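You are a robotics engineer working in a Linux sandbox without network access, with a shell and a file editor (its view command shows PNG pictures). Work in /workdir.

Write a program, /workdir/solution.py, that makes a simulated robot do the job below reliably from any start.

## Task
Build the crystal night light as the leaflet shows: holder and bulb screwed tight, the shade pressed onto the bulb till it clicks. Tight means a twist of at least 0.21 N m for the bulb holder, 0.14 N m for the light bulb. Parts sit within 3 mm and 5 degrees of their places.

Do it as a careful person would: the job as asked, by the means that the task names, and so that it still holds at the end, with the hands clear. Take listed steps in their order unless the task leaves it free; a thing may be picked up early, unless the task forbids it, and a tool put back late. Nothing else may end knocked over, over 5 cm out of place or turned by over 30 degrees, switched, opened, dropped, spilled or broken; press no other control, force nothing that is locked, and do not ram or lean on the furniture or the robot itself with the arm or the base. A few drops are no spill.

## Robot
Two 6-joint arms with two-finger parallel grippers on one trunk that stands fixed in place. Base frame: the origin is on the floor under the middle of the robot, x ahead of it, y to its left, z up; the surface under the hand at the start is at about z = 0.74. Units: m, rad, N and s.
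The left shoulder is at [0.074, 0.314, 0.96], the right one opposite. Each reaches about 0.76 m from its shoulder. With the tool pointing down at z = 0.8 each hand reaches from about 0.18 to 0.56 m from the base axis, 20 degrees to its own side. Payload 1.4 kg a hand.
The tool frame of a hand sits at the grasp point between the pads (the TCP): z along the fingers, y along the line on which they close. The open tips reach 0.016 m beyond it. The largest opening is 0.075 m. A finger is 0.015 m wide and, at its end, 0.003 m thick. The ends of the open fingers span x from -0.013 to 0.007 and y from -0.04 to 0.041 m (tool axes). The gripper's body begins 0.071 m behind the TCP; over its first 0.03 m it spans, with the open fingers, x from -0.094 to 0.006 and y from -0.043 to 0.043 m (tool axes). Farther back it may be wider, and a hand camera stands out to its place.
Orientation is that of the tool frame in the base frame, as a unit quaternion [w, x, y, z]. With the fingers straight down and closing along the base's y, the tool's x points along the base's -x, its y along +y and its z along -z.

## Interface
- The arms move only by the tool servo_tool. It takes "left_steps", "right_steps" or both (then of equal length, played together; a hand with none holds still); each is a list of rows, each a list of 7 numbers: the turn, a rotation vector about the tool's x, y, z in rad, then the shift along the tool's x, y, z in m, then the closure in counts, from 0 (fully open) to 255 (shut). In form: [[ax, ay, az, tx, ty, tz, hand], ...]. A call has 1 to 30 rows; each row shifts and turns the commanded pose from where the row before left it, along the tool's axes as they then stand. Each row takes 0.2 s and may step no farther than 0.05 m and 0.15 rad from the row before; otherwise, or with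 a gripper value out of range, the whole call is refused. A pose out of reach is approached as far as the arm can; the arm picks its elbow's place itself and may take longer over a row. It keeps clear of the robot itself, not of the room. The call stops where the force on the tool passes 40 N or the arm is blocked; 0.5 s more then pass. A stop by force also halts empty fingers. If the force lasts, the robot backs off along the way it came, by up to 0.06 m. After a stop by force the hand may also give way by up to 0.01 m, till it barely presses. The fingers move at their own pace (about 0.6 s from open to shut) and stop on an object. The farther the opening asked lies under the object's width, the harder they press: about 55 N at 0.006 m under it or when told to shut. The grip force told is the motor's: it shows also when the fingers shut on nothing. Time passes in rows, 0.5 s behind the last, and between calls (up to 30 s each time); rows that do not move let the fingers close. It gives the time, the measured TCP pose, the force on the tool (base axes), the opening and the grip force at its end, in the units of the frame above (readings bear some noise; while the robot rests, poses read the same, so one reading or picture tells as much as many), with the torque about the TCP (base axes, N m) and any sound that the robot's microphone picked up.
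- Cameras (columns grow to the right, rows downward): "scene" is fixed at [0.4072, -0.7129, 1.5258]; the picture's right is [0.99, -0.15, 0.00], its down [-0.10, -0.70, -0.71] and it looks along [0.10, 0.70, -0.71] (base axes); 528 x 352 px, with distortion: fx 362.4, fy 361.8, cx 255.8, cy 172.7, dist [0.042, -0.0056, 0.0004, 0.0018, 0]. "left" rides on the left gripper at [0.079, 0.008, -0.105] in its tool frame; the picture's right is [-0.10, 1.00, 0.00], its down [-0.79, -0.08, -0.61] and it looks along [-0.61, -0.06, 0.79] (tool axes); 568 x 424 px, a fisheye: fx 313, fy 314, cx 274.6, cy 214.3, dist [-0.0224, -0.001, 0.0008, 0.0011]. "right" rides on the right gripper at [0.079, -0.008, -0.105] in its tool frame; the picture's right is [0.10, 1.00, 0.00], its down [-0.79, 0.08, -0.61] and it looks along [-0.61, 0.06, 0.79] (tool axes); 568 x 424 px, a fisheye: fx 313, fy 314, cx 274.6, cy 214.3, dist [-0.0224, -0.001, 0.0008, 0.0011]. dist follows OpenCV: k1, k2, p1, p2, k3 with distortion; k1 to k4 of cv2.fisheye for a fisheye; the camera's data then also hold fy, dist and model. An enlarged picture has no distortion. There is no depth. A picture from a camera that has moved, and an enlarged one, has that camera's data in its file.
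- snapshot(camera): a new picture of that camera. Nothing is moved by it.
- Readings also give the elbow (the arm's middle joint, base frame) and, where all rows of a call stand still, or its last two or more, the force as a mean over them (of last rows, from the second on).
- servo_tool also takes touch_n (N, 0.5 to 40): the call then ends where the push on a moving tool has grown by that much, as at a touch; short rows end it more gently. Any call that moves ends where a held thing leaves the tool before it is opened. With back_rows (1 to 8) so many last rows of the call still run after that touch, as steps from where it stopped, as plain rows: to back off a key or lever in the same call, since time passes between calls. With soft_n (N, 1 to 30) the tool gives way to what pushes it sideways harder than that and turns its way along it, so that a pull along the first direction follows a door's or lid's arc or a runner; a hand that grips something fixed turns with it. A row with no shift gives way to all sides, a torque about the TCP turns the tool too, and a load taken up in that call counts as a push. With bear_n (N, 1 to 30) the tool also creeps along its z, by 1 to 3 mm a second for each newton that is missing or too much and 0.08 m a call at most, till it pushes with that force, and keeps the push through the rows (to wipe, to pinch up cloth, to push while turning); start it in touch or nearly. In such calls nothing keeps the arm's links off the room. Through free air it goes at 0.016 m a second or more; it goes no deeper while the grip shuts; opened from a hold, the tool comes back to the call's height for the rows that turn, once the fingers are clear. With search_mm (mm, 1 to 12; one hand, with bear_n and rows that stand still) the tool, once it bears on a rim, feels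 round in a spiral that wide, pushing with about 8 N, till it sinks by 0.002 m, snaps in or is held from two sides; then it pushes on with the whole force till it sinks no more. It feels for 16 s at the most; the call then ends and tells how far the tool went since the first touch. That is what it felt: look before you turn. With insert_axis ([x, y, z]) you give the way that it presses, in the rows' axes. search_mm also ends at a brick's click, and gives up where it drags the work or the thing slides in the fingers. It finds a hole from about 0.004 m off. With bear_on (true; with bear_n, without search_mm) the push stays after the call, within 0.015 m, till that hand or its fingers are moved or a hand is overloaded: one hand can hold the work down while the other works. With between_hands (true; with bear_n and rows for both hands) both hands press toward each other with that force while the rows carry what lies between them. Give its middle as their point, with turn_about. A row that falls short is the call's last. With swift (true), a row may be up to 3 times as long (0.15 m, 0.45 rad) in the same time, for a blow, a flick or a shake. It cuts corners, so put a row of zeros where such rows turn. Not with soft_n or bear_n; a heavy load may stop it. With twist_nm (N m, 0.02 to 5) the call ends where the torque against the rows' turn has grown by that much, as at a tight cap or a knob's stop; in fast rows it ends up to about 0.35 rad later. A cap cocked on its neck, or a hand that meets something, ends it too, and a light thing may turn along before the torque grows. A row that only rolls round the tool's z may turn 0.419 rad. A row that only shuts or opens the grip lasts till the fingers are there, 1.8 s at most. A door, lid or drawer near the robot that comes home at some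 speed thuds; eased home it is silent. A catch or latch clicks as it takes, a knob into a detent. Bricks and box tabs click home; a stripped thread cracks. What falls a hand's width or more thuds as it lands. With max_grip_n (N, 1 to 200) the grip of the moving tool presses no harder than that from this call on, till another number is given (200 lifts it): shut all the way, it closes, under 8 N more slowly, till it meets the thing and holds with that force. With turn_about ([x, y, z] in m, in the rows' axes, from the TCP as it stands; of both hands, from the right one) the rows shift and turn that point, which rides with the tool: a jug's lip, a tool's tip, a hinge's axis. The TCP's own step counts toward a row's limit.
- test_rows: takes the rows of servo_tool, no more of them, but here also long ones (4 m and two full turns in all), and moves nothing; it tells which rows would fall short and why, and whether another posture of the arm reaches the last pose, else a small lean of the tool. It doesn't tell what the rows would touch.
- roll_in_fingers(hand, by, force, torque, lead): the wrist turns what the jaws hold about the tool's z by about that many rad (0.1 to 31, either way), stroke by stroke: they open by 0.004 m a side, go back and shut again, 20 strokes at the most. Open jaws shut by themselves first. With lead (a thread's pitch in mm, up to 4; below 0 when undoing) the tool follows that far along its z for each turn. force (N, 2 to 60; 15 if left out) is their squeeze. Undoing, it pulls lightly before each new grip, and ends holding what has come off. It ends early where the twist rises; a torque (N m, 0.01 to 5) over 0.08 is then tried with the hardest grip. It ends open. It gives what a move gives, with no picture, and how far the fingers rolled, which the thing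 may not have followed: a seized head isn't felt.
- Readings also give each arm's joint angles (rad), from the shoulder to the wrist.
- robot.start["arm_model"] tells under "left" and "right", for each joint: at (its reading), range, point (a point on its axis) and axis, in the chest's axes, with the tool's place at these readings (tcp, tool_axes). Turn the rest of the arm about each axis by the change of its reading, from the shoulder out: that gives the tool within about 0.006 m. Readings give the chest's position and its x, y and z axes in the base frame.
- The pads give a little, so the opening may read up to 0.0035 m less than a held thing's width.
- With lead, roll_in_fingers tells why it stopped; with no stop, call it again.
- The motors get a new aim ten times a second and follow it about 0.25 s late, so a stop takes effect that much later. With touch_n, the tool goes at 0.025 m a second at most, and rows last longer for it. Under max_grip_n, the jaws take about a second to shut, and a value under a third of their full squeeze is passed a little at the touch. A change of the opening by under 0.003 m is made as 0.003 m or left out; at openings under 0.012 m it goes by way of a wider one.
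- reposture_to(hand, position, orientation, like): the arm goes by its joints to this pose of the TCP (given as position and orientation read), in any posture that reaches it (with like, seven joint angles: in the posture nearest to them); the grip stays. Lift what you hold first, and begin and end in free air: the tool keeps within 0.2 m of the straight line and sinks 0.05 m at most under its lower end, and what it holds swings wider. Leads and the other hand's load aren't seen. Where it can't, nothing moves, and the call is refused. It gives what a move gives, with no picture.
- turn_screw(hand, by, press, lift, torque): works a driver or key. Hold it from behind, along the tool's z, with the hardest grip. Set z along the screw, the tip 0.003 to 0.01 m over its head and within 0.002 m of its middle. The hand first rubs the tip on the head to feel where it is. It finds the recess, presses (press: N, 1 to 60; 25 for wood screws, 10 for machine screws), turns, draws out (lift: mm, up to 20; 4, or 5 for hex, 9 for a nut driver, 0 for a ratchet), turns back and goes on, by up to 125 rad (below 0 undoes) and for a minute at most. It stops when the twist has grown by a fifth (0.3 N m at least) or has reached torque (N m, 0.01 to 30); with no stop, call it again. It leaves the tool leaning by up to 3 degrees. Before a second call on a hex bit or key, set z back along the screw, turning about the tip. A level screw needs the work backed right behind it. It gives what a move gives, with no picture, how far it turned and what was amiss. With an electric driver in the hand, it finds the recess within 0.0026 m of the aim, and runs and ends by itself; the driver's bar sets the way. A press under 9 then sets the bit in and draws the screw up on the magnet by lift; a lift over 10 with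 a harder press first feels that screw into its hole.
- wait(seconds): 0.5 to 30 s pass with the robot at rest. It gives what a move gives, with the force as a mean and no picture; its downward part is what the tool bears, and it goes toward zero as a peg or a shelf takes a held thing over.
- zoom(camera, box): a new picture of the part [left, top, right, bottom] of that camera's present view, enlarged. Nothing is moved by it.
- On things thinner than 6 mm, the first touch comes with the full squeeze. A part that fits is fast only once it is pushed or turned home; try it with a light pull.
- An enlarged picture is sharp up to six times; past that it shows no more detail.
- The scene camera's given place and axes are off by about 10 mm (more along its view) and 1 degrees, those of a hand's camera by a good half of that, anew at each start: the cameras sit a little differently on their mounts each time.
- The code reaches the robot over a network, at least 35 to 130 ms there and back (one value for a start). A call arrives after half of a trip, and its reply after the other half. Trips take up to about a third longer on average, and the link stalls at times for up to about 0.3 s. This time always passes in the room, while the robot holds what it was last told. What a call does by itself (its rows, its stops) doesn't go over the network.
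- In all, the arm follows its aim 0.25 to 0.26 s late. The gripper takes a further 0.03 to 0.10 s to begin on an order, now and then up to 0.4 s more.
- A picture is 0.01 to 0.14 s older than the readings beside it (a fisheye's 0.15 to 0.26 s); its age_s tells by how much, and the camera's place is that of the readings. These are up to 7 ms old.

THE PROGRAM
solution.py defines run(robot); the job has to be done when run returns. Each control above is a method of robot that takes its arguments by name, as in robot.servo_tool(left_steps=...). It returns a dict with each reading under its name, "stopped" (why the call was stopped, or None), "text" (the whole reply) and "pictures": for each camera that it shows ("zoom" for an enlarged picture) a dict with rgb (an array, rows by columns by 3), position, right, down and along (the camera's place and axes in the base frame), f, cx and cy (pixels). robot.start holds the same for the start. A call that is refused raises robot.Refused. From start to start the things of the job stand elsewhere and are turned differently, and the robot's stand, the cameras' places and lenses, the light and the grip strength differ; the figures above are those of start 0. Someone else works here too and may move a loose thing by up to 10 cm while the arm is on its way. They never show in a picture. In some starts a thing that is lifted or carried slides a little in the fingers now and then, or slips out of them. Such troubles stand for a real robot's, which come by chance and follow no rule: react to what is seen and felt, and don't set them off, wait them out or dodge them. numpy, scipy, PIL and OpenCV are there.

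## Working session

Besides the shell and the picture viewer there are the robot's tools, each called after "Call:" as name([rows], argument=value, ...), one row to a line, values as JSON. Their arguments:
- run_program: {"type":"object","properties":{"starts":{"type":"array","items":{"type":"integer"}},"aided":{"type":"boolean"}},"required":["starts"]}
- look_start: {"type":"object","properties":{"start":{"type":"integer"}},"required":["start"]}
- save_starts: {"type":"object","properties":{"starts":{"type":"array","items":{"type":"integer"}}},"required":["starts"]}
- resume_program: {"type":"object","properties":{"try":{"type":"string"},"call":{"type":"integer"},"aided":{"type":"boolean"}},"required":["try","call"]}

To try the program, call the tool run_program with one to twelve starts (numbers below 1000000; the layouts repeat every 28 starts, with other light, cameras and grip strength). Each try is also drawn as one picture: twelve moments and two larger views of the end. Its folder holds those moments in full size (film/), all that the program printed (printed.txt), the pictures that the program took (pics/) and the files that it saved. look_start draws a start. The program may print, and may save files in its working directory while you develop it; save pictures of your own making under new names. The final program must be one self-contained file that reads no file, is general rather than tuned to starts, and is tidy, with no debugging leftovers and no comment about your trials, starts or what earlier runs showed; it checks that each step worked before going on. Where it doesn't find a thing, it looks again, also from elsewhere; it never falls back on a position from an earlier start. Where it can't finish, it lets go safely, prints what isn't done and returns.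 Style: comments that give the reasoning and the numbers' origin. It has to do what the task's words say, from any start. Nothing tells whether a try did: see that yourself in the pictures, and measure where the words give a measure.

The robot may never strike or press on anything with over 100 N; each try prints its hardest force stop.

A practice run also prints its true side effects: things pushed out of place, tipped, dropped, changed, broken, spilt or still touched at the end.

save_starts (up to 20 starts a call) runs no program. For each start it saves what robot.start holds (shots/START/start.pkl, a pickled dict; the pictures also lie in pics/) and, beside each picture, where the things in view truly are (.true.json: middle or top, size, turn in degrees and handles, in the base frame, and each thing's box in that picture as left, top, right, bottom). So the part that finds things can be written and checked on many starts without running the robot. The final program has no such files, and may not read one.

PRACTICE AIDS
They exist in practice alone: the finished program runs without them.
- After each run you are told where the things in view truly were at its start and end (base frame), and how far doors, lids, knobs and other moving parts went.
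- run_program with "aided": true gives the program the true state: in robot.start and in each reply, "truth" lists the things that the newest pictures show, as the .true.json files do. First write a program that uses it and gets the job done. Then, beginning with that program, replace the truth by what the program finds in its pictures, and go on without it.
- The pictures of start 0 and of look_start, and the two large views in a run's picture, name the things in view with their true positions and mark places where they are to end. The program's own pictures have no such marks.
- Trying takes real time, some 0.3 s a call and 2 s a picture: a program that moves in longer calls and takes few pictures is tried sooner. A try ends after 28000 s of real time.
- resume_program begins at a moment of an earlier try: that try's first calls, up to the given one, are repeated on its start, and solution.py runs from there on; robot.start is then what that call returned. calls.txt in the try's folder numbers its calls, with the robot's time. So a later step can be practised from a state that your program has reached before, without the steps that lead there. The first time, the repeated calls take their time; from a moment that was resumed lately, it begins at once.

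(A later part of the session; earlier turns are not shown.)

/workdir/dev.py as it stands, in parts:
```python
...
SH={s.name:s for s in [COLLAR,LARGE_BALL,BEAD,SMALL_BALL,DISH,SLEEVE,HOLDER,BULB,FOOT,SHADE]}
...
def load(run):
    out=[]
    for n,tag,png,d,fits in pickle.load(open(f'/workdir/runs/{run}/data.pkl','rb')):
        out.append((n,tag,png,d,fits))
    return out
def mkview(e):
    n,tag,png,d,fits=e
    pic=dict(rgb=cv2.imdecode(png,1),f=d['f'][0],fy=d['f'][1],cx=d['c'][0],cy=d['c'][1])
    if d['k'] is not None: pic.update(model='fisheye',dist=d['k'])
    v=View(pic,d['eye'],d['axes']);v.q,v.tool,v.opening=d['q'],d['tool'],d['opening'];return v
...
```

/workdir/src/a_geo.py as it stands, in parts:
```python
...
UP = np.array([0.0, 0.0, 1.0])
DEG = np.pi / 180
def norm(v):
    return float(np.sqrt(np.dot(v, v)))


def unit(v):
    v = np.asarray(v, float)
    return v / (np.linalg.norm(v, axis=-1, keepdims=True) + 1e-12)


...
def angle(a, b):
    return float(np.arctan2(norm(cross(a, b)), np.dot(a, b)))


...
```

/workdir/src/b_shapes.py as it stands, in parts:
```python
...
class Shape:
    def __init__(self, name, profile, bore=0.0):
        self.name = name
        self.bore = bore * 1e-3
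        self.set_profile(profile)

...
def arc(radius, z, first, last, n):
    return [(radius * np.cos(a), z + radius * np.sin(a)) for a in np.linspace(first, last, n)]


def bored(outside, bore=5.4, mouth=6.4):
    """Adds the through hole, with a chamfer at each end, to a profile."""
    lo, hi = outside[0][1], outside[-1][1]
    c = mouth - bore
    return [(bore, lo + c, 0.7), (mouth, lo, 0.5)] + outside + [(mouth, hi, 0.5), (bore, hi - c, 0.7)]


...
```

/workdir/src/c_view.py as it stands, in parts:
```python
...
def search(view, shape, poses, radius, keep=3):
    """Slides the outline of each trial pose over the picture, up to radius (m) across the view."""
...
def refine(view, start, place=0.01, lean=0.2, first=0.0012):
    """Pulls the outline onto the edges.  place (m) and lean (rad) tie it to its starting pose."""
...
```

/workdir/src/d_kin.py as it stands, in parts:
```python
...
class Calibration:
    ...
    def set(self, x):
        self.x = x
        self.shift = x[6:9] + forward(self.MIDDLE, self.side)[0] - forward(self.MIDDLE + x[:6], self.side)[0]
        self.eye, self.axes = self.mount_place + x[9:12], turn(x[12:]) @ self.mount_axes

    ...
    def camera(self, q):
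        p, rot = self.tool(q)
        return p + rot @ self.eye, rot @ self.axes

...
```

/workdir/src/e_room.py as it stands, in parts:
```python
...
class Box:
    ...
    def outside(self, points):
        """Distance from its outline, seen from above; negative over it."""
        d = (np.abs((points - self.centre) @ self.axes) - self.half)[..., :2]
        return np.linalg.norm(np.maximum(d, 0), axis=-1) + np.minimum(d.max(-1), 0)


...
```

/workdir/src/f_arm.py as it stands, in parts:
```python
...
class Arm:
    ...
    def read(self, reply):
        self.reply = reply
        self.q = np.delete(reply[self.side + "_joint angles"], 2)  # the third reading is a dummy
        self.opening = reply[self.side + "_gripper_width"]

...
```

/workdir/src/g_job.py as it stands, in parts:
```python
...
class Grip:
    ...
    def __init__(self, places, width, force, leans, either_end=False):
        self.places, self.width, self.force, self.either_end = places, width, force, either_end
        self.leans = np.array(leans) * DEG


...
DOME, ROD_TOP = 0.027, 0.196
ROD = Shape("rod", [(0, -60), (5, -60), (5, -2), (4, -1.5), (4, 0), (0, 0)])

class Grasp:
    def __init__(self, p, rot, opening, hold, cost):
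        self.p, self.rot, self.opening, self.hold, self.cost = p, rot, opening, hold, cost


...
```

View /workdir/v/a.png

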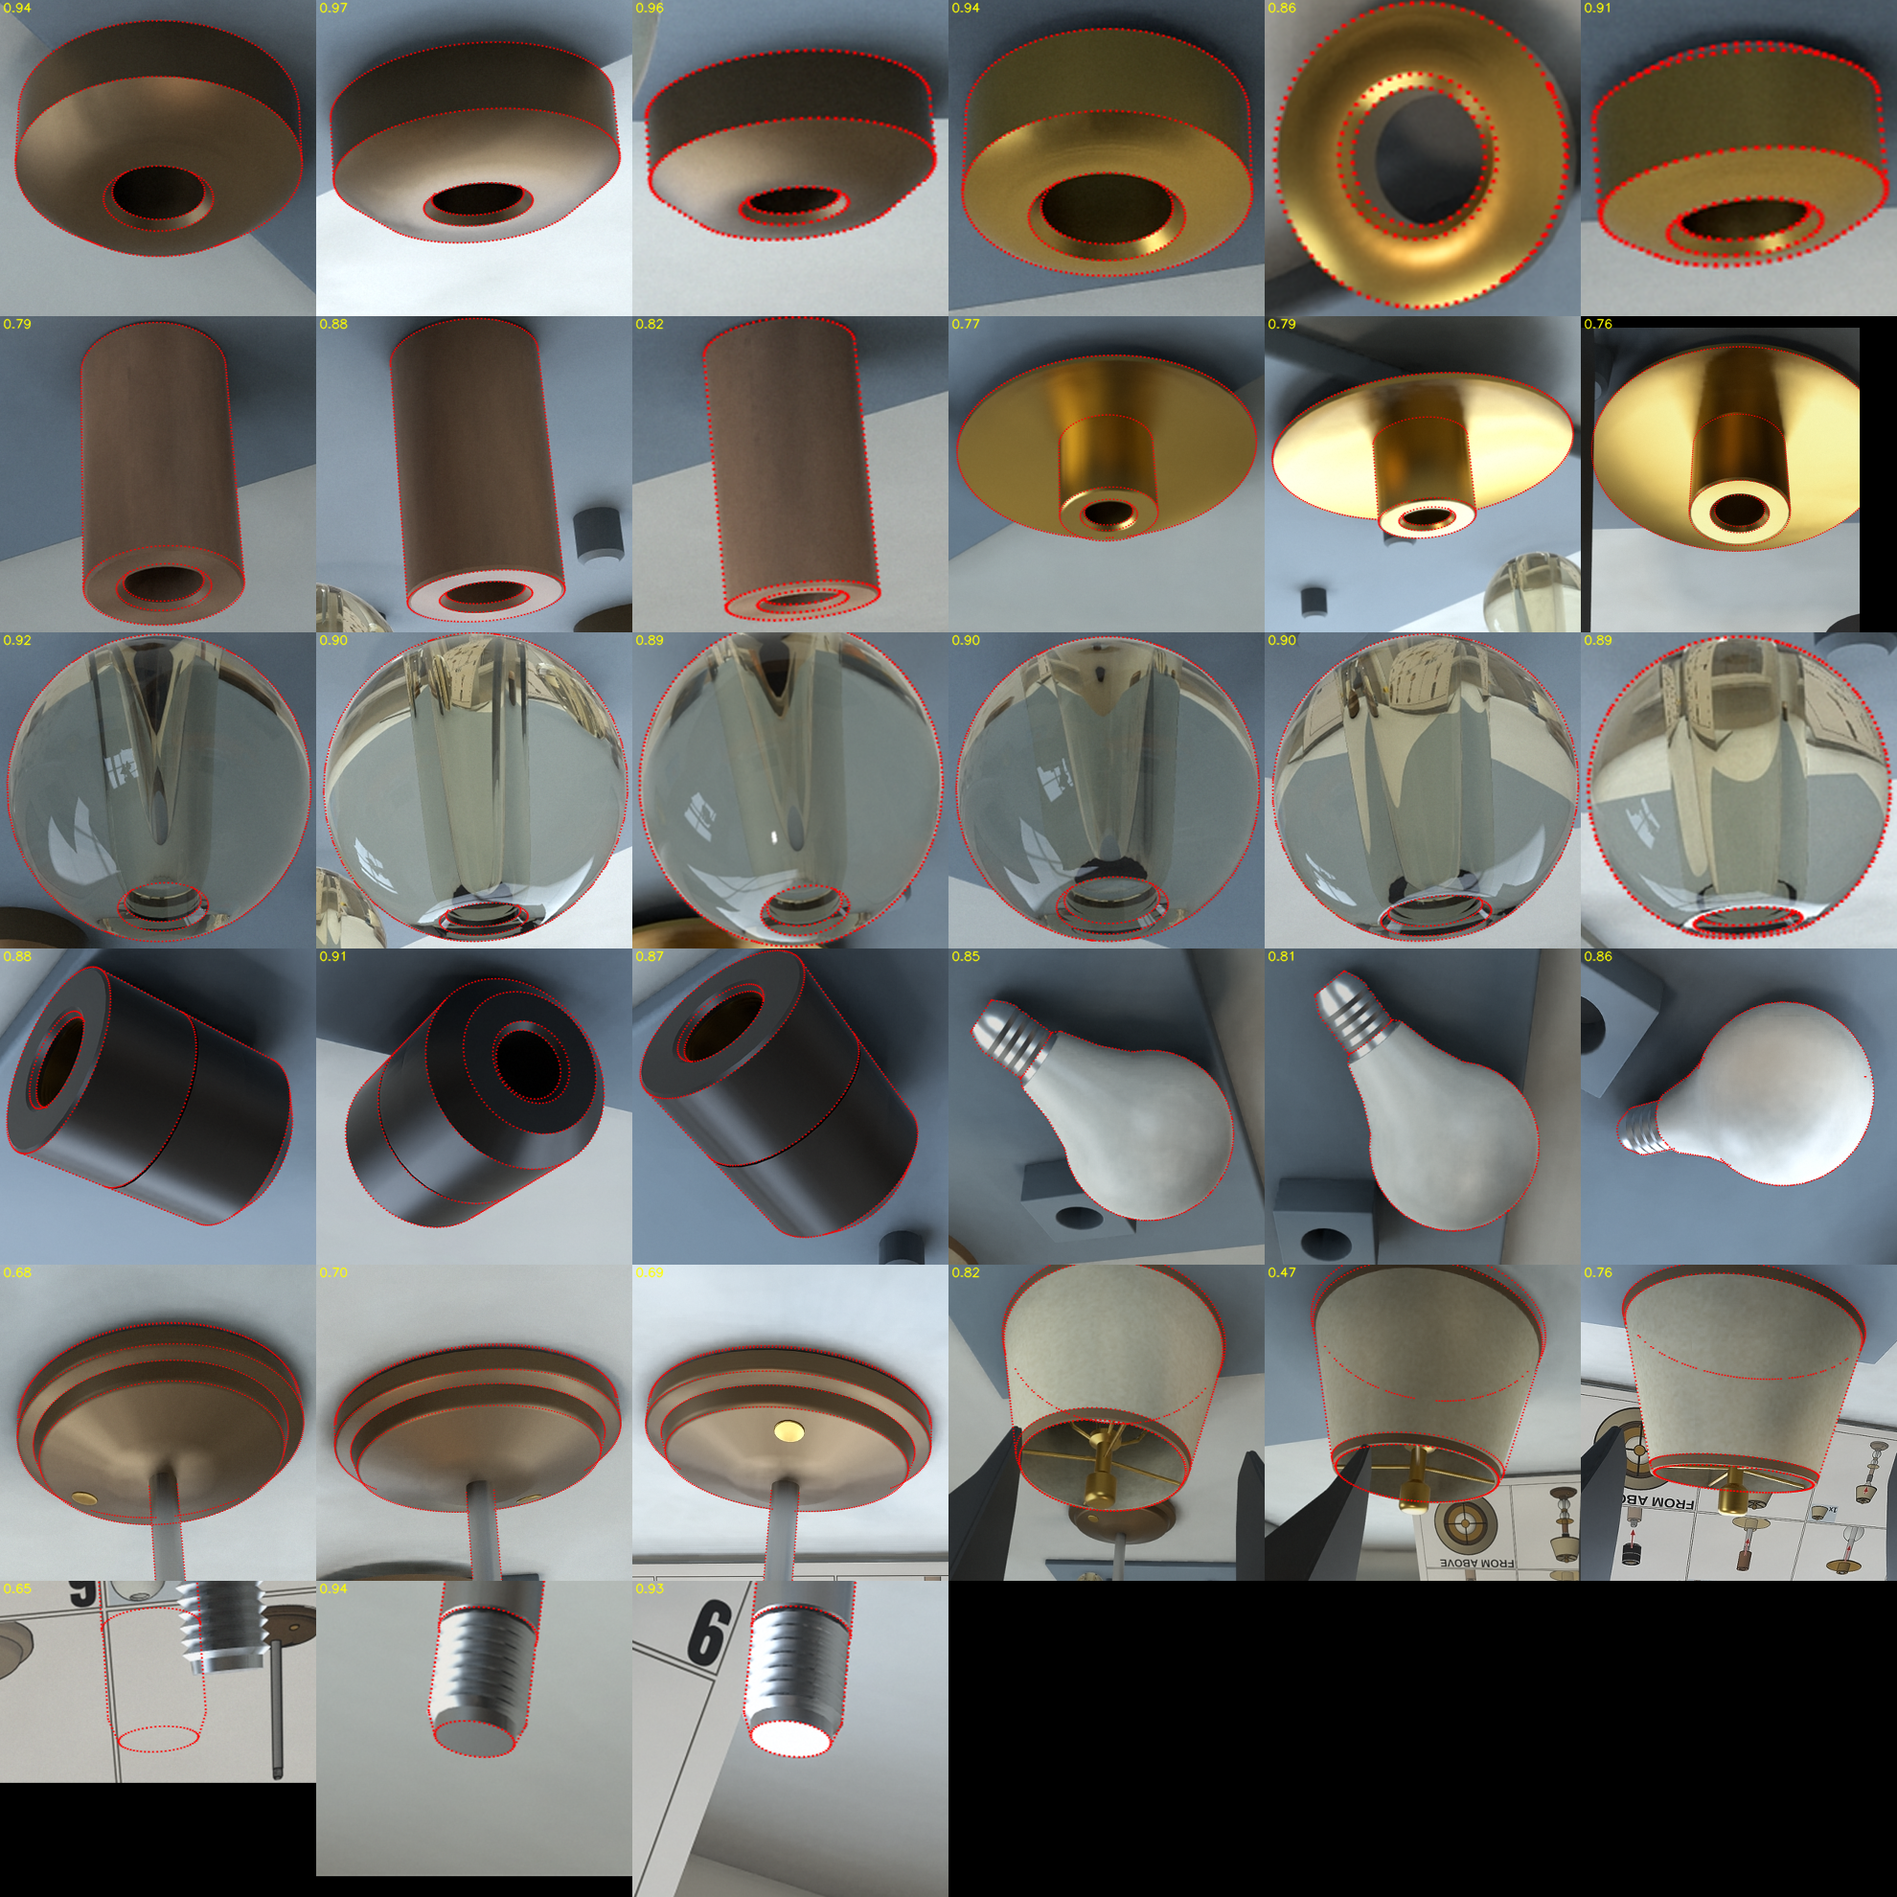

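```bash
cd /workdir && python3 - <<'E'
s=open('src/b_shapes.py').read()
a=s.index("def bored(")
s=s[:a]+'''def bored(outside):
    """Adds the 11 mm through hole, with its 1 mm chamfer at each end, to a profile."""
    lo, hi = outside[0][1], outside[-1][1]
    return [(5.5, lo + 1, 0.7), (6.5, lo, 0.5)] + outside + [(6.5, hi, 0.5), (5.5, hi - 1, 0.7)]


def ball(radius, half):
    a = np.arcsin(half / radius)
    return bored(arc(radius, 0, -a, a, 17))


COLLAR = Shape("bronze collar", bored([(17, -6, 1), (17, 2, 0.7), (12, 6)]))
LARGE_BALL = Shape("large crystal ball", ball(23, 21))
BEAD = Shape("brass bead", bored([(9, -6), (12, -4, 0.7), (12, 4, 0.7), (9, 6)]))
SMALL_BALL = Shape("small crystal ball", ball(18.5, 16.5))
DISH = Shape("drip dish", bored([(11, -11), (34, -5.1), (34, -4.1, 1), (10.9, -8.4, 0.3), (10.9, 11, 1)]))
SLEEVE = Shape("candle sleeve", bored([(11, -18.8, 1), (11, 18.8, 1)]))
HOLDER = Shape("bulb holder", [(0, -9), (5.35, -9), (5.35, -17.9, 0.5), (6.35, -18.9, 0.5), (11, -18.9, 0.5),
                               (15, -14.9, 0.5), (15, 3.7, 0.7), (15, 18.9, 1), (8.2, 18.9, 0.3), (7.2, 17.9, 0.5),
                               (7.2, 9), (0, 9)])
BULB = Shape("light bulb", [(0, -35), (4.2, -35), (6.2, -30.9), (6.2, -20.3, 0.3), (7.6, -18.8), (10.4, -9.3)]
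             + arc(20, 12.2, -46.5 * DEG, 90 * DEG, 17))
SHADE = Shape("small lampshade", [(0, -47), (61.5, -47), (60, -43, 1), (42.2, 25.7, 1), (40.2, 30, 1), (0, 30)])
# The foot's heights count from the table.
FOOT = Shape("night light foot", [(0, 0), (52, 0.3), (52, 9.4, 0.7), (46.3, 11, 0.5), (44.1, 17.5, 0.7), (13, 27),
                                  (5, 27), (5, 194), (4, 196), (0, 196)])


'''
s=s.replace('''    def __init__(self, name, profile, bore=0.0):
        self.name = name
        self.bore = bore * 1e-3
''','''    def __init__(self, name, profile):
        self.name = name
''')
open('src/b_shapes.py','w').write(s)
s=open('src/g_job.py').read()
s=s.replace('[(0, -60), (5, -60), (5, -2), (4, -1.5), (4, 0), (0, 0)]','[(0, -60), (5, -60), (5, -11.9, 0.7), (4.9, -11.4), (4.9, -2.5), (3.95, 0, 1), (0, 0)]')
open('src/g_job.py','w').write(s)
E
cat > t11.py <<'E'
exec(open('dev.py').read())
for run in ['010_start5','010_start14']:
  D=load(run);cut=[e[0] for e in D if e[1]=='leaflet'][0]
  for side in ('left','right'):
    mp,mR,x0,_,_,tips,T=pickle.load(open(f'runs/{run}/{side}.pkl','rb'));cal=Calibration(side,mp,mR);O=[]
    for e in D:
        if (e[0]<cut)!=(side=='left') or not e[4] or e[1]=='rod': continue
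        v=mkview(e)
        for n,c,a,sc in e[4]:
            s=SH[n];f=max([refine(v,f) for f in search(v,s,[(c+(c-v.eye)*k,a) for k in(0,-.03,.03)],.005)],key=lambda f:f.score)
            if f.score<.55: continue
            t=np.array(T[n]['centre'])
            if s is FOOT:t[2]=.74
            O.append((v.q,t,v.axes.T@(f.centre-v.eye),n,v.k is None,v.axes.T@f.axis))
    q,t,d=(np.array([o[i] for o in O]) for i in range(3));wt=np.array([.3 if o[3] in('light bulb','small lampshade') else 1 for o in O])
    def res(x):
        cal.set(x);e,A=cal.camera(q);return np.r_[((unit(np.einsum('nji,nj->ni',A,t-e))-unit(d))*np.linalg.norm(d,axis=1)[:,None]/.0006*wt[:,None]).ravel(),x/cal.SPREAD]
    s=least_squares(res,np.zeros(15),loss='soft_l1');x=s.x;res(x);print(run,side,x[:6]/DEG,x[6:12]*1000,x[12:]/DEG,'rms',np.std(s.fun[:-15])*.73)
    print('   tips',[((unit((tp-cal.eye)@cal.axes)-r)*140).round(1) for tp,r in tips])
    e,A=cal.camera(q);P=e+np.einsum('nij,nj->ni',A,d)
    for n in sorted({o[3] for o in O}):
        i=[k for k,o in enumerate(O) if o[3]==n and o[4]]
        if i: print('  ',n[-8:],(np.linalg.norm(d[i],axis=1)/np.linalg.norm(t[i]-e[i],axis=1)-1)*100,np.mean(P[i]-t[i],0)*1000,np.array([angle(A[k]@O[k][5],UP)/DEG for k in i]).round(1))
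    pickle.dump(x,open(f'runs/{run}/{side}_true.pkl','wb'))
E
python3 t11.py
```

```text
010_start5 left [ 0.81 -0.33  1.43  2.45  2.61  2.66] [ 0.94  0.8  -0.97  0.2  -2.71  0.7 ] [ 0.52 -0.94 -0.03] rms 1.0870017713882678
   tips [array([1. , 0.3, 0.3]), array([-0.7,  0.5,  0.3])]
   ass bead [-2.31 -1.87] [-2.21 -1.86  2.24] [0.7 1.2]
   e collar [-0.56 -1.5  -1.13] [0.11 0.05 1.37] [0.6 0.8 0.3]
   e sleeve [-0.97 -1.59 -1.7  -2.08] [-1.56 -1.27  1.45] [0.8 1.6 0.9 0.4]
   rip dish [-0.47] [-1.6  -0.98  1.65] [12.9]
   tal ball [-1.34 -1.39 -1.57 -1.81] [-1.98 -0.42  1.2 ] [1.8 1.8 2.2 1.9]
   ght foot [0.5  0.69 1.17] [ 1.69  0.34 -1.96] [0.7 0.7 0.8]
   tal ball [-0.91 -1.8  -1.91 -2.21] [-1.99  1.02  1.21] [0.4 0.6 0.7 0.8]
010_start5 right [-0.17 -0.05  0.79  1.72 -0.61  0.27] [  2.66  -0.35  -5.43   2.97  -3.53 -16.66] [ 0.37 -0.77  0.1 ] rms 0.8507827388866773
   tips [array([ 0.1, -2.5, -0.4]), array([-1.4, -3.9, -0.1])]
   b holder [0.62] [ 0.65  1.47 -2.28] [90.7]
   ght bulb [-4.59 -3.87 -5.8  -4.33] [-3.11 -4.1   8.65] [72.3 72.1 77.6 70.2]
   ght foot [1.27 0.9  1.25] [ 2.39  0.76 -2.19] [1.5 0.8 1. ]
   ampshade [ 0.4  -0.16  0.84  0.43] [ 0.73 -0.9  -1.8 ] [0.7 1.3 0.1 0.5]
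010_start14 left [ 0.06 -0.24  0.94  0.72 -0.04 -4.09] [  1.66   0.59  -2.69  -4.19  -4.17 -11.33] [-0.3  -0.24  0.25] rms 1.0687577870955074
   tips [array([ 0.9, -0.6,  0.1]), array([-0.8, -1.5, -0. ])]
   e collar [ 0.19 -0.69] [-0.61  0.7   0.14] [19.3 19.7]
   e sleeve [-0.03 -0.54 -1.62] [-0.65  1.14  0.49] [1.2 1.4 0.5]
   rip dish [-0.05 -0.47 -0.72 -0.79] [-0.48 -0.09  0.38] [0.4 0.5 0.4 0.2]
   tal ball [-0.56 -0.97 -0.87 -1.03] [-0.92  0.58  0.72] [0.3 0.4 2.9 0.5]
   ght foot [0.87 0.77 0.62 0.43] [ 1.86  0.05 -1.63] [0.8 0.9 0.3 0.5]
   tal ball [-0.09 -0.76 -1.11 -0.65] [ 0.04 -0.37  0.74] [0.4 0.3 0.7 1. ]
010_start14 right [-0.71 -0.46  1.36  1.19 -2.47 -3.27] [  1.51   0.16  -5.02 -10.93   5.18   2.76] [-0.35 -0.46 -0.23] rms 0.49974155159681966
   tips [array([ 2. , -2.8,  0.1]), array([-0.9, -2.6, -0.1])]
   b holder [ 0.22  0.2  -0.57 -0.87 -0.15 -0.02] [-0.18  0.28 -0.04] [90.3 90.2 90.  89.9 90.  89.9]
   ght bulb [-4.32 -5.17 -5.53 -5.47 -5.03] [-3.85 -0.34  6.52] [71.2 72.3 72.7 76.9 69.9]
   ght foot [0.76 0.61 0.78 0.44] [ 1.39  0.14 -1.19] [1.1 0.7 1.1 0.7]
   ampshade [ 1.06 -0.38 -0.05 -0.13] [ 0.56 -0.3  -0.5 ] [0.8 1.  0.2 0.4]
```

```bash
cd /workdir && ls && ls src && cat mk.sh && wc -l src/*
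```

```text
__pycache__
an1.py
an2.py
an3.py
an4.py
an5.py
an6.py
dev.py
kin.py
kin0.py
mk.sh
mont.py
pics
reach.py
runs
shots
solution.py
src
start0
t1.py
t10.py
t11.py
t2.py
t3.py
t4.py
t5.py
t6.py
t7.py
t8.py
t9.py
v
a_geo.py
b_shapes.py
c_view.py
d_kin.py
e1.py
e2.py
e3.py
e4.py
e5.py
e6.py
e7.py
e_room.py
f_arm.py
g_job.py
ik.txt
x0.py
x1.py
x2.py
#!/bin/sh
cd /workdir; cat src/[a-w]_*.py src/x2.py src/$1.py > solution.py; python3 -m py_compile solution.py
   67 src/a_geo.py
  112 src/b_shapes.py
  184 src/c_view.py
  154 src/d_kin.py
    9 src/e1.py
   14 src/e2.py
   28 src/e3.py
   22 src/e4.py
   31 src/e5.py
   24 src/e6.py
   25 src/e7.py
   80 src/e_room.py
  199 src/f_arm.py
  172 src/g_job.py
   14 src/ik.txt
   30 src/x0.py
   84 src/x1.py
   73 src/x2.py
 1322 total
```

```bash
cd /workdir && cat src/a_geo.py src/b_shapes.py src/c_view.py
```

```text
import cv2
import numpy as np
from scipy.optimize import least_squares
from scipy.spatial.transform import Rotation

# ----------------------------------------------------------------------------------------------
# Geometry
# ----------------------------------------------------------------------------------------------
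UP = np.array([0.0, 0.0, 1.0])
DEG = np.pi / 180


def norm(v):
    return float(np.sqrt(np.dot(v, v)))


def unit(v):
    v = np.asarray(v, float)
    return v / (np.linalg.norm(v, axis=-1, keepdims=True) + 1e-12)


def cross(a, b):
    return np.array([a[1] * b[2] - a[2] * b[1], a[2] * b[0] - a[0] * b[2], a[0] * b[1] - a[1] * b[0]])


def turn(v):
    """Rotation matrix of a rotation vector."""
    t = norm(v)
    if t < 1e-12:
        return np.eye(3)
    x, y, z = np.asarray(v) / t
    k = np.array([[0, -z, y], [z, 0, -x], [-y, x, 0]])
    return np.eye(3) + np.sin(t) * k + (1 - np.cos(t)) * k @ k


def rotvec(m):
    return Rotation.from_matrix(m).as_rotvec()


def angle(a, b):
    return float(np.arctan2(norm(cross(a, b)), np.dot(a, b)))


def swing(a, b):
    """The smallest rotation that takes direction a to direction b."""
    return turn(unit(cross(a, b)) * angle(a, b))


def across(a):
    """Two unit vectors at right angles to a and to each other."""
    e = unit(cross(a, [1.0, 0, 0] if abs(a[0]) < 0.8 else [0, 1.0, 0]))
    return e, cross(a, e)


def leaning(tilt, azimuth):
    return np.array([np.sin(tilt) * np.cos(azimuth), np.sin(tilt) * np.sin(azimuth), np.cos(tilt)])


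def flat(v):
    return np.array([v[0], v[1], 0.0])


def nearest_rotation(m):
    u, _, v = np.linalg.svd(m)
    return u @ v


# ----------------------------------------------------------------------------------------------
# Shapes.  Every part is turned on a lathe, so a profile describes it: points (r, z) in mm from
# the middle of its height, running up the outside; z points up in the finished lamp.  A third
# number marks a corner that shows as a line even where it is not part of the silhouette.
# ----------------------------------------------------------------------------------------------
class Shape:
    def __init__(self, name, profile):
        self.name = name
        self.set_profile(profile)

    def set_profile(self, profile):
        self.profile = profile
        self.r, self.z = np.array([p[:2] for p in profile], float).T * 1e-3
        self.sharp = np.array([p[2] if len(p) > 2 else 0 for p in profile], float)
        self.radius, self.top, self.bottom = self.r.max(), self.z.max(), self.z.min()
        self.reach = np.hypot(self.r, self.z).max()

    def contains(self, r, z):
        """Whether points, given by radius and height, lie inside the profile (crossing count)."""
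        r0, z0, r1, z1 = self.r, self.z, np.roll(self.r, -1), np.roll(self.z, -1)
        inside = np.zeros(r.shape, bool)
        for k in np.flatnonzero(z0 != z1):
            at = r0[k] + (z - z0[k]) * (r1[k] - r0[k]) / (z1[k] - z0[k])
            inside ^= ((z0[k] > z) != (z1[k] > z)) & (r < at)
        return inside

    def depth(self, axis):
        """How far the part reaches below its middle when its axis points that way."""
        return float(np.max(self.r * np.hypot(axis[0], axis[1]) - self.z * axis[2]))

    def hides(self, points, eye, centre, axis):
        """Whether the part lies on the way from each point to the eye."""
        way = unit(eye - points)
        rel = points - centre
        mid = -np.sum(rel * way, 1)
        t = np.maximum(mid[:, None] + self.reach * np.linspace(-1, 1, 25), 0.002)
        x = rel[:, None] + way[:, None] * t[..., None]
        z = x @ axis
        r = np.sqrt(np.maximum(np.sum(x * x, 2) - z * z, 0))
        return (self.contains(r + 3e-4, z + 3e-4) & self.contains(r + 3e-4, z - 3e-4)).any(1)

    def outline(self, centre, axis, eye, step):
        """Points, tangents and weights of the lines that the part shows to an eye."""
        v = eye - centre
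        h = v @ axis
        rho = norm(v - h * axis) + 1e-9
        e1 = (v - h * axis) / rho if rho > 1e-6 else across(axis)[0]
        e2 = cross(axis, e1)
        r, z = self.r, self.z
        nr, nz = np.roll(z, -1) - z, r - np.roll(r, -1)
        limit = nr * r - nz * (h - z)  # a face is seen where nr * rho * cos(phi) exceeds this

        # Circles: at sharp corners, and wherever a seen face borders on one that is turned away.
        count = np.where(r > 0, np.maximum(6, 2 * np.pi * r / step), 0).astype(int)
        k = np.repeat(np.arange(len(r)), count)
        phi = (np.arange(len(k)) - (np.cumsum(count) - count)[k] + 0.5) / count[k] * 2 * np.pi
        after = nr[k] * rho * np.cos(phi) > limit[k]
        before = nr[k - 1] * rho * np.cos(phi) > limit[k - 1]
        convex = (nr[k - 1] * nz[k] - nz[k - 1] * nr[k]) > 0
        weight = np.where(after & before, self.sharp[k], (after != before) & convex)
        k, phi, weight = k[weight > 0], phi[weight > 0], weight[weight > 0]
        rr, zz, dr, dz, dphi = [r[k]], [z[k]], [0 * phi], [0 * phi], [1 + 0 * phi]
        phis, weights = [phi], [weight]

        # Straight silhouettes of the cones and cylinders.
        for k in np.flatnonzero((nr > 0) & (np.abs(limit) < nr * rho)):
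            n = int(np.hypot(nr[k], nz[k]) / step + 0.7)
            s = np.tile((np.arange(n) + 0.5) / max(n, 1), 2)
            phis.append(np.repeat([1.0, -1.0], n) * np.arccos(limit[k] / (nr[k] * rho)))
            for values, new in ((rr, r[k] - s * nz[k]), (zz, z[k] + s * nr[k]), (dr, 0 * s - nz[k]),
                                (dz, 0 * s + nr[k]), (dphi, 0 * s), (weights, 0 * s + 1)):
                values.append(new)
        rr, zz, dr, dz, dphi, phi = (np.concatenate(a)[:, None] for a in (rr, zz, dr, dz, dphi, phis))
        out = np.cos(phi) * e1 + np.sin(phi) * e2
        points = centre + rr * out + zz * axis
        tangents = unit(dr * out + dz * axis + dphi * (np.cos(phi) * e2 - np.sin(phi) * e1))
        seen = ~self.hides(points, eye, centre, axis)
        return points[seen], tangents[seen], np.concatenate(weights)[seen]


def arc(radius, z, first, last, n):
    return [(radius * np.cos(a), z + radius * np.sin(a)) for a in np.linspace(first, last, n)]


def bored(outside):
    """Adds the 11 mm through hole, with its 1 mm chamfer at each end, to a profile."""
    lo, hi = outside[0][1], outside[-1][1]
    return [(5.5, lo + 1, 0.7), (6.5, lo, 0.5)] + outside + [(6.5, hi, 0.5), (5.5, hi - 1, 0.7)]


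def ball(radius, half):
    a = np.arcsin(half / radius)
    return bored(arc(radius, 0, -a, a, 17))


COLLAR = Shape("bronze collar", bored([(17, -6, 1), (17, 2, 0.7), (12, 6)]))
LARGE_BALL = Shape("large crystal ball", ball(23, 21))
BEAD = Shape("brass bead", bored([(9, -6), (12, -4, 0.7), (12, 4, 0.7), (9, 6)]))
SMALL_BALL = Shape("small crystal ball", ball(18.5, 16.5))
DISH = Shape("drip dish", bored([(11, -11), (34, -5.1), (34, -4.1, 1), (10.9, -8.4, 0.3), (10.9, 11, 1)]))
SLEEVE = Shape("candle sleeve", bored([(11, -18.8, 1), (11, 18.8, 1)]))
HOLDER = Shape("bulb holder", [(0, -9), (5.35, -9), (5.35, -17.9, 0.5), (6.35, -18.9, 0.5), (11, -18.9, 0.5),
                               (15, -14.9, 0.5), (15, 3.7, 0.7), (15, 18.9, 1), (8.2, 18.9, 0.3), (7.2, 17.9, 0.5),
                               (7.2, 9), (0, 9)])
BULB = Shape("light bulb", [(0, -35), (4.2, -35), (6.2, -30.9), (6.2, -20.3, 0.3), (7.6, -18.8), (10.4, -9.3)]
             + arc(20, 12.2, -46.5 * DEG, 90 * DEG, 17))
SHADE = Shape("small lampshade", [(0, -47), (61.5, -47), (60, -43, 1), (42.2, 25.7, 1), (40.2, 30, 1), (0, 30)])
# The foot's heights count from the table.
FOOT = Shape("night light foot", [(0, 0), (52, 0.3), (52, 9.4, 0.7), (46.3, 11, 0.5), (44.1, 17.5, 0.7), (13, 27),
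                                  (5, 27), (5, 194), (4, 196), (0, 196)])


# ----------------------------------------------------------------------------------------------
# Pictures and fitting
# ----------------------------------------------------------------------------------------------
class View:
    """A picture with its lens and its camera's pose (eye; axes as columns right, down, along)."""

    def __init__(self, picture, eye=None, axes=None):
        self.rgb = np.asarray(picture["rgb"])[..., :3].astype(np.float32)
        self.size = np.array(self.rgb.shape[1::-1])
        self.f = np.array([picture["f"], picture.get("fy", picture["f"])], float)
        self.c = np.array([picture["cx"], picture["cy"]], float) + PIXEL_SHIFT
        self.k = np.array(picture["dist"], float) if picture.get("model") == "fisheye" else None
        self.eye = np.array(picture["position"], float) if eye is None else eye
        self.axes = nearest_rotation(np.c_[picture["right"], picture["down"], picture["along"]]) if axes is None else axes
        self.free = cv2.erode((self.rgb.max(2) > 0).astype(np.uint8), np.ones((3, 3))) > 0
        self.free = cv2.morphologyEx(self.free.astype(np.uint8), cv2.MORPH_CLOSE, np.ones((15, 15))) > 0
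        self.q = self.tool = self.opening = None
        self.cache = {}

    def bend(self, t):
        return 1 + t ** 2 * (self.k[0] + t ** 2 * (self.k[1] + t ** 2 * (self.k[2] + t ** 2 * self.k[3])))

    def project(self, points):
        x = (np.asarray(points) - self.eye) @ self.axes
        if self.k is None:
            return x[..., :2] / np.maximum(x[..., 2:], 1e-3) * self.f + self.c
        r = np.hypot(x[..., :1], x[..., 1:2]) + 1e-12
        t = np.minimum(np.arctan2(r, x[..., 2:]), 1.5)
        return x[..., :2] / r * t * self.bend(t) * self.f + self.c

    def rays(self, pixels):
        x = (np.asarray(pixels, float) - self.c) / self.f
        if self.k is None:
            return unit(np.concatenate([x, np.ones_like(x[..., :1])], -1)) @ self.axes.T
        r = np.hypot(x[..., :1], x[..., 1:]) + 1e-12
        t = r
        for _ in range(4):
            t = r / self.bend(t)
        return np.concatenate([x / r * np.sin(t), np.cos(t)], -1) @ self.axes.T

    def scale(self, point):
        """Pixels to the metre at that point."""
        d = point - self.eye
        return self.f[0] / (norm(d) if self.k is not None else max(d @ self.axes[:, 2], 0.02))

    def usable(self, pixels):
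        u = np.round(pixels).astype(int)
        inside = np.all((u > 2) & (u < self.size - 3), -1)
        u = np.clip(u, 0, self.size - 1)
        return inside & self.free[u[..., 1], u[..., 0]]

    def covered(self, points):
        """Whether the camera's own hand is in the way of those points."""
        if self.tool is None:
            return np.zeros(points.shape[:-1], bool)
        x, eye = (points - self.tool[0]) @ self.tool[1], (self.eye - self.tool[0]) @ self.tool[1]
        way = x - eye
        # The fingers' sides toward the camera: 3 mm thick at the end, 8 mm at 15 mm behind the TCP.
        t = (0.007 - eye[0]) / np.minimum(way[..., 0], -1e-9)
        at = eye + t[..., None] * way
        out = np.abs(at[..., 1]) - self.opening / 2
        hidden = (t < 1) & (at[..., 2] < 0.017) & (out < np.interp(at[..., 2], [-0.05, -0.015, 0.016], [0.025, 0.0095, 0.0045]))
        hidden &= (out > -0.0005) | (at[..., 2] < -0.058)
        # Their pads, whose far edges slope back at 45 degrees.
        t = (np.sign(way[..., 1]) * (self.opening / 2 + 0.001) - eye[1]) / (way[..., 1] + 1e-12)
        at = eye + t[..., None] * way
        hidden |= (t > 0) & (t < 1) & (at[..., 2] < 0.017) & (at[..., 0] < 0.008) & (at[..., 0] > at[..., 2] - 0.026)
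        return hidden

    def channels(self, blur):
        """Brightness and two colour differences."""
        if blur not in self.cache:
            r, g, b = cv2.split(cv2.GaussianBlur(self.rgb, (0, 0), blur))
            self.cache[blur] = cv2.merge([(r + g + b) / 3, 1.2 * (r - b), 1.2 * (g - (r + b) / 2)])
        return self.cache[blur]

    def directions(self, shrink, spread):
        """Edge directions as doubled-angle vectors, near unit length on any clear edge."""
        if (shrink, spread) not in self.cache:
            img = self.channels(0.7 * shrink)[::shrink, ::shrink]
            gx, gy = (cv2.Sobel(img, -1, *d) / (8 * img[..., :1] + 200) for d in ((1, 0), (0, 1)))
            field = np.dstack([(gx * gx - gy * gy).sum(2), 2 * (gx * gy).sum(2)])
            field /= (gx * gx + gy * gy).sum(2, keepdims=True) + 0.02 ** 2
            field *= self.free[::shrink, ::shrink, None]
            self.cache[shrink, spread] = cv2.GaussianBlur(field, (0, 0), spread)
        return self.cache[shrink, spread]

    def lines(self, shape, centre, axis, spacing):
        """A part's outline in this picture: points, tangents, weights, pixels and normals."""
        points, tangents, weights = shape.outline(centre, axis, self.eye, spacing)
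        u = self.project(points)
        t = unit(self.project(points + 1e-4 * tangents) - u)
        return points, tangents, weights, u, np.c_[-t[:, 1], t[:, 0]]

    def edges(self, u, normals, reach, blur):
        """Edge strength along each normal, at whole pixels from -reach to reach."""
        s = np.arange(-reach - 1, reach + 2)[None, :, None]
        along = np.c_[normals[:, 1], -normals[:, 0]][:, None] * 1.5 * blur
        grid = (u[:, None] + s * normals[:, None]).astype(np.float32)
        img = self.channels(blur)
        v = sum(cv2.remap(img, (grid + k * along).astype(np.float32), None, cv2.INTER_LINEAR,
                          borderMode=cv2.BORDER_REPLICATE) for k in (-1, 0, 1)) / 3
        contrast = np.linalg.norm(v[:, 2:] - v[:, :-2], axis=2) / (v[..., 0].mean(1, keepdims=True) + 25)
        return contrast * blur * self.usable(grid[:, 1:-1])


PIXEL_SHIFT = 0.0


class Fit:
    """A part's pose as one picture shows it."""

    def __init__(self, shape, centre, axis, score=0.0, info=None, shown=1.0):
        self.shape, self.centre, self.axis = shape, np.array(centre, float), np.array(axis, float)
        self.score, self.info, self.shown = score, info, shown


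def search(view, shape, poses, radius, keep=3):
    """Slides the outline of each trial pose over the picture, up to radius (m) across the view."""
    scale = view.scale(poses[0][0])
    shrink = int(np.clip(scale * shape.radius / 22, 1, 6))
    pad = int(radius * scale / shrink) + 2
    field = view.directions(shrink, 0.9)
    found = []
    for centre, axis in poses:
        _, _, w, u, n = view.lines(shape, centre, axis, max(shape.reach / 14, 2 * shrink / scale))
        if len(u) < 8:
            continue
        cell = np.round(u / shrink).astype(int)
        lo, hi = cell.min(0), cell.max(0) + 1
        stamp = np.zeros((*(hi - lo)[::-1], 2), np.float32)
        np.add.at(stamp, (cell[:, 1] - lo[1], cell[:, 0] - lo[0]),
                  w[:, None] * np.c_[n[:, 0] ** 2 - n[:, 1] ** 2, 2 * n[:, 0] * n[:, 1]])
        if (hi - lo).max() > 900:
            continue
        window = cv2.warpAffine(field, np.float32([[1, 0, pad - lo[0]], [0, 1, pad - lo[1]]]),
                                tuple(int(x) for x in hi - lo + 2 * pad), flags=cv2.INTER_NEAREST)
        _, best, _, at = cv2.minMaxLoc(cv2.matchTemplate(window, stamp, cv2.TM_CCORR))
        mid = view.project(centre)
        move = swing(view.rays(mid), view.rays(mid + (np.array(at) - pad) * shrink))
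        found.append(Fit(shape, view.eye + move @ (centre - view.eye), move @ axis, best / w.sum()))
    return sorted(found, key=lambda f: -f.score)[:keep]


def refine(view, start, place=0.01, lean=0.2, first=0.0012):
    """Pulls the outline onto the edges.  place (m) and lean (rad) tie it to its starting pose."""
    shape, centre, axis = start.shape, start.centre.copy(), start.axis.copy()
    scale = view.scale(centre)
    fine = max(0.8, scale * 1.2e-4)
    blur = 0.7 if fine < 1 else 1.0
    info = None
    for width in np.r_[np.geomspace(max(first * scale, 1.5 * fine), fine, 7), fine]:
        points, tangents, w, u, n = view.lines(shape, centre, axis, max(shape.reach / 40, 2.5 / scale))
        ok = view.usable(u) & ~view.covered(points)
        shown = w[ok].sum() / max(w.sum(), 1)
        if ok.sum() < 12:
            return Fit(shape, centre, axis, 0.0, None, shown)
        points, tangents, w, u, n = points[ok], tangents[ok], w[ok], u[ok], n[ok]
        reach = int(2.5 * width) + 2
        g = view.edges(u, n, reach, blur)
        s = np.arange(1 - reach, reach)
        peak = (g[:, 1:-1] >= g[:, :-2]) & (g[:, 1:-1] > g[:, 2:])
        merit = peak * g[:, 1:-1] ** 2 / (g[:, 1:-1] ** 2 + 0.025 ** 2) * np.exp(-0.25 * (s / width) ** 2)
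        k, i = np.argmax(merit * g[:, 1:-1] ** 0.3, 1), np.arange(len(u))
        a, b, c = g[i, k], g[i, k + 1], g[i, k + 2]
        off = s[k] + np.clip(0.5 * (a - c) / (a - 2 * b + c - 1e-9), -0.5, 0.5)
        sure = merit[i, k] * np.exp(0.25 * (s[k] ** 2 - off ** 2) / width ** 2)

        # An edge point and the eye span a plane with the tangent; the model point belongs in it.
        plane = unit(np.cross(view.rays(u + off[:, None] * n), tangents))
        e = np.array(across(axis))
        jac = np.c_[plane, np.cross(points - centre, plane) @ e.T]
        gap = np.sum(plane * (points - view.eye), 1)
        weight = w * sure * (scale / width) ** 2 * min(1, 40 / len(u))
        info = jac.T @ (jac * weight[:, None])
        tie = np.array([place ** -2] * 3 + [lean ** -2] * 2)
        drift = np.r_[centre - start.centre, e @ cross(start.axis, axis)]
        step = -np.linalg.solve(info + np.diag(tie), jac.T @ (weight * gap) + tie * drift)
        centre, axis = centre + step[:3], turn(step[3:] @ e) @ axis
    lift = np.zeros((5, 6))
    lift[:3, :3], lift[3:, 3:] = np.eye(3), e
    return Fit(shape, centre, axis, float(w @ sure / w.sum()), lift.T @ info @ lift, shown)
```

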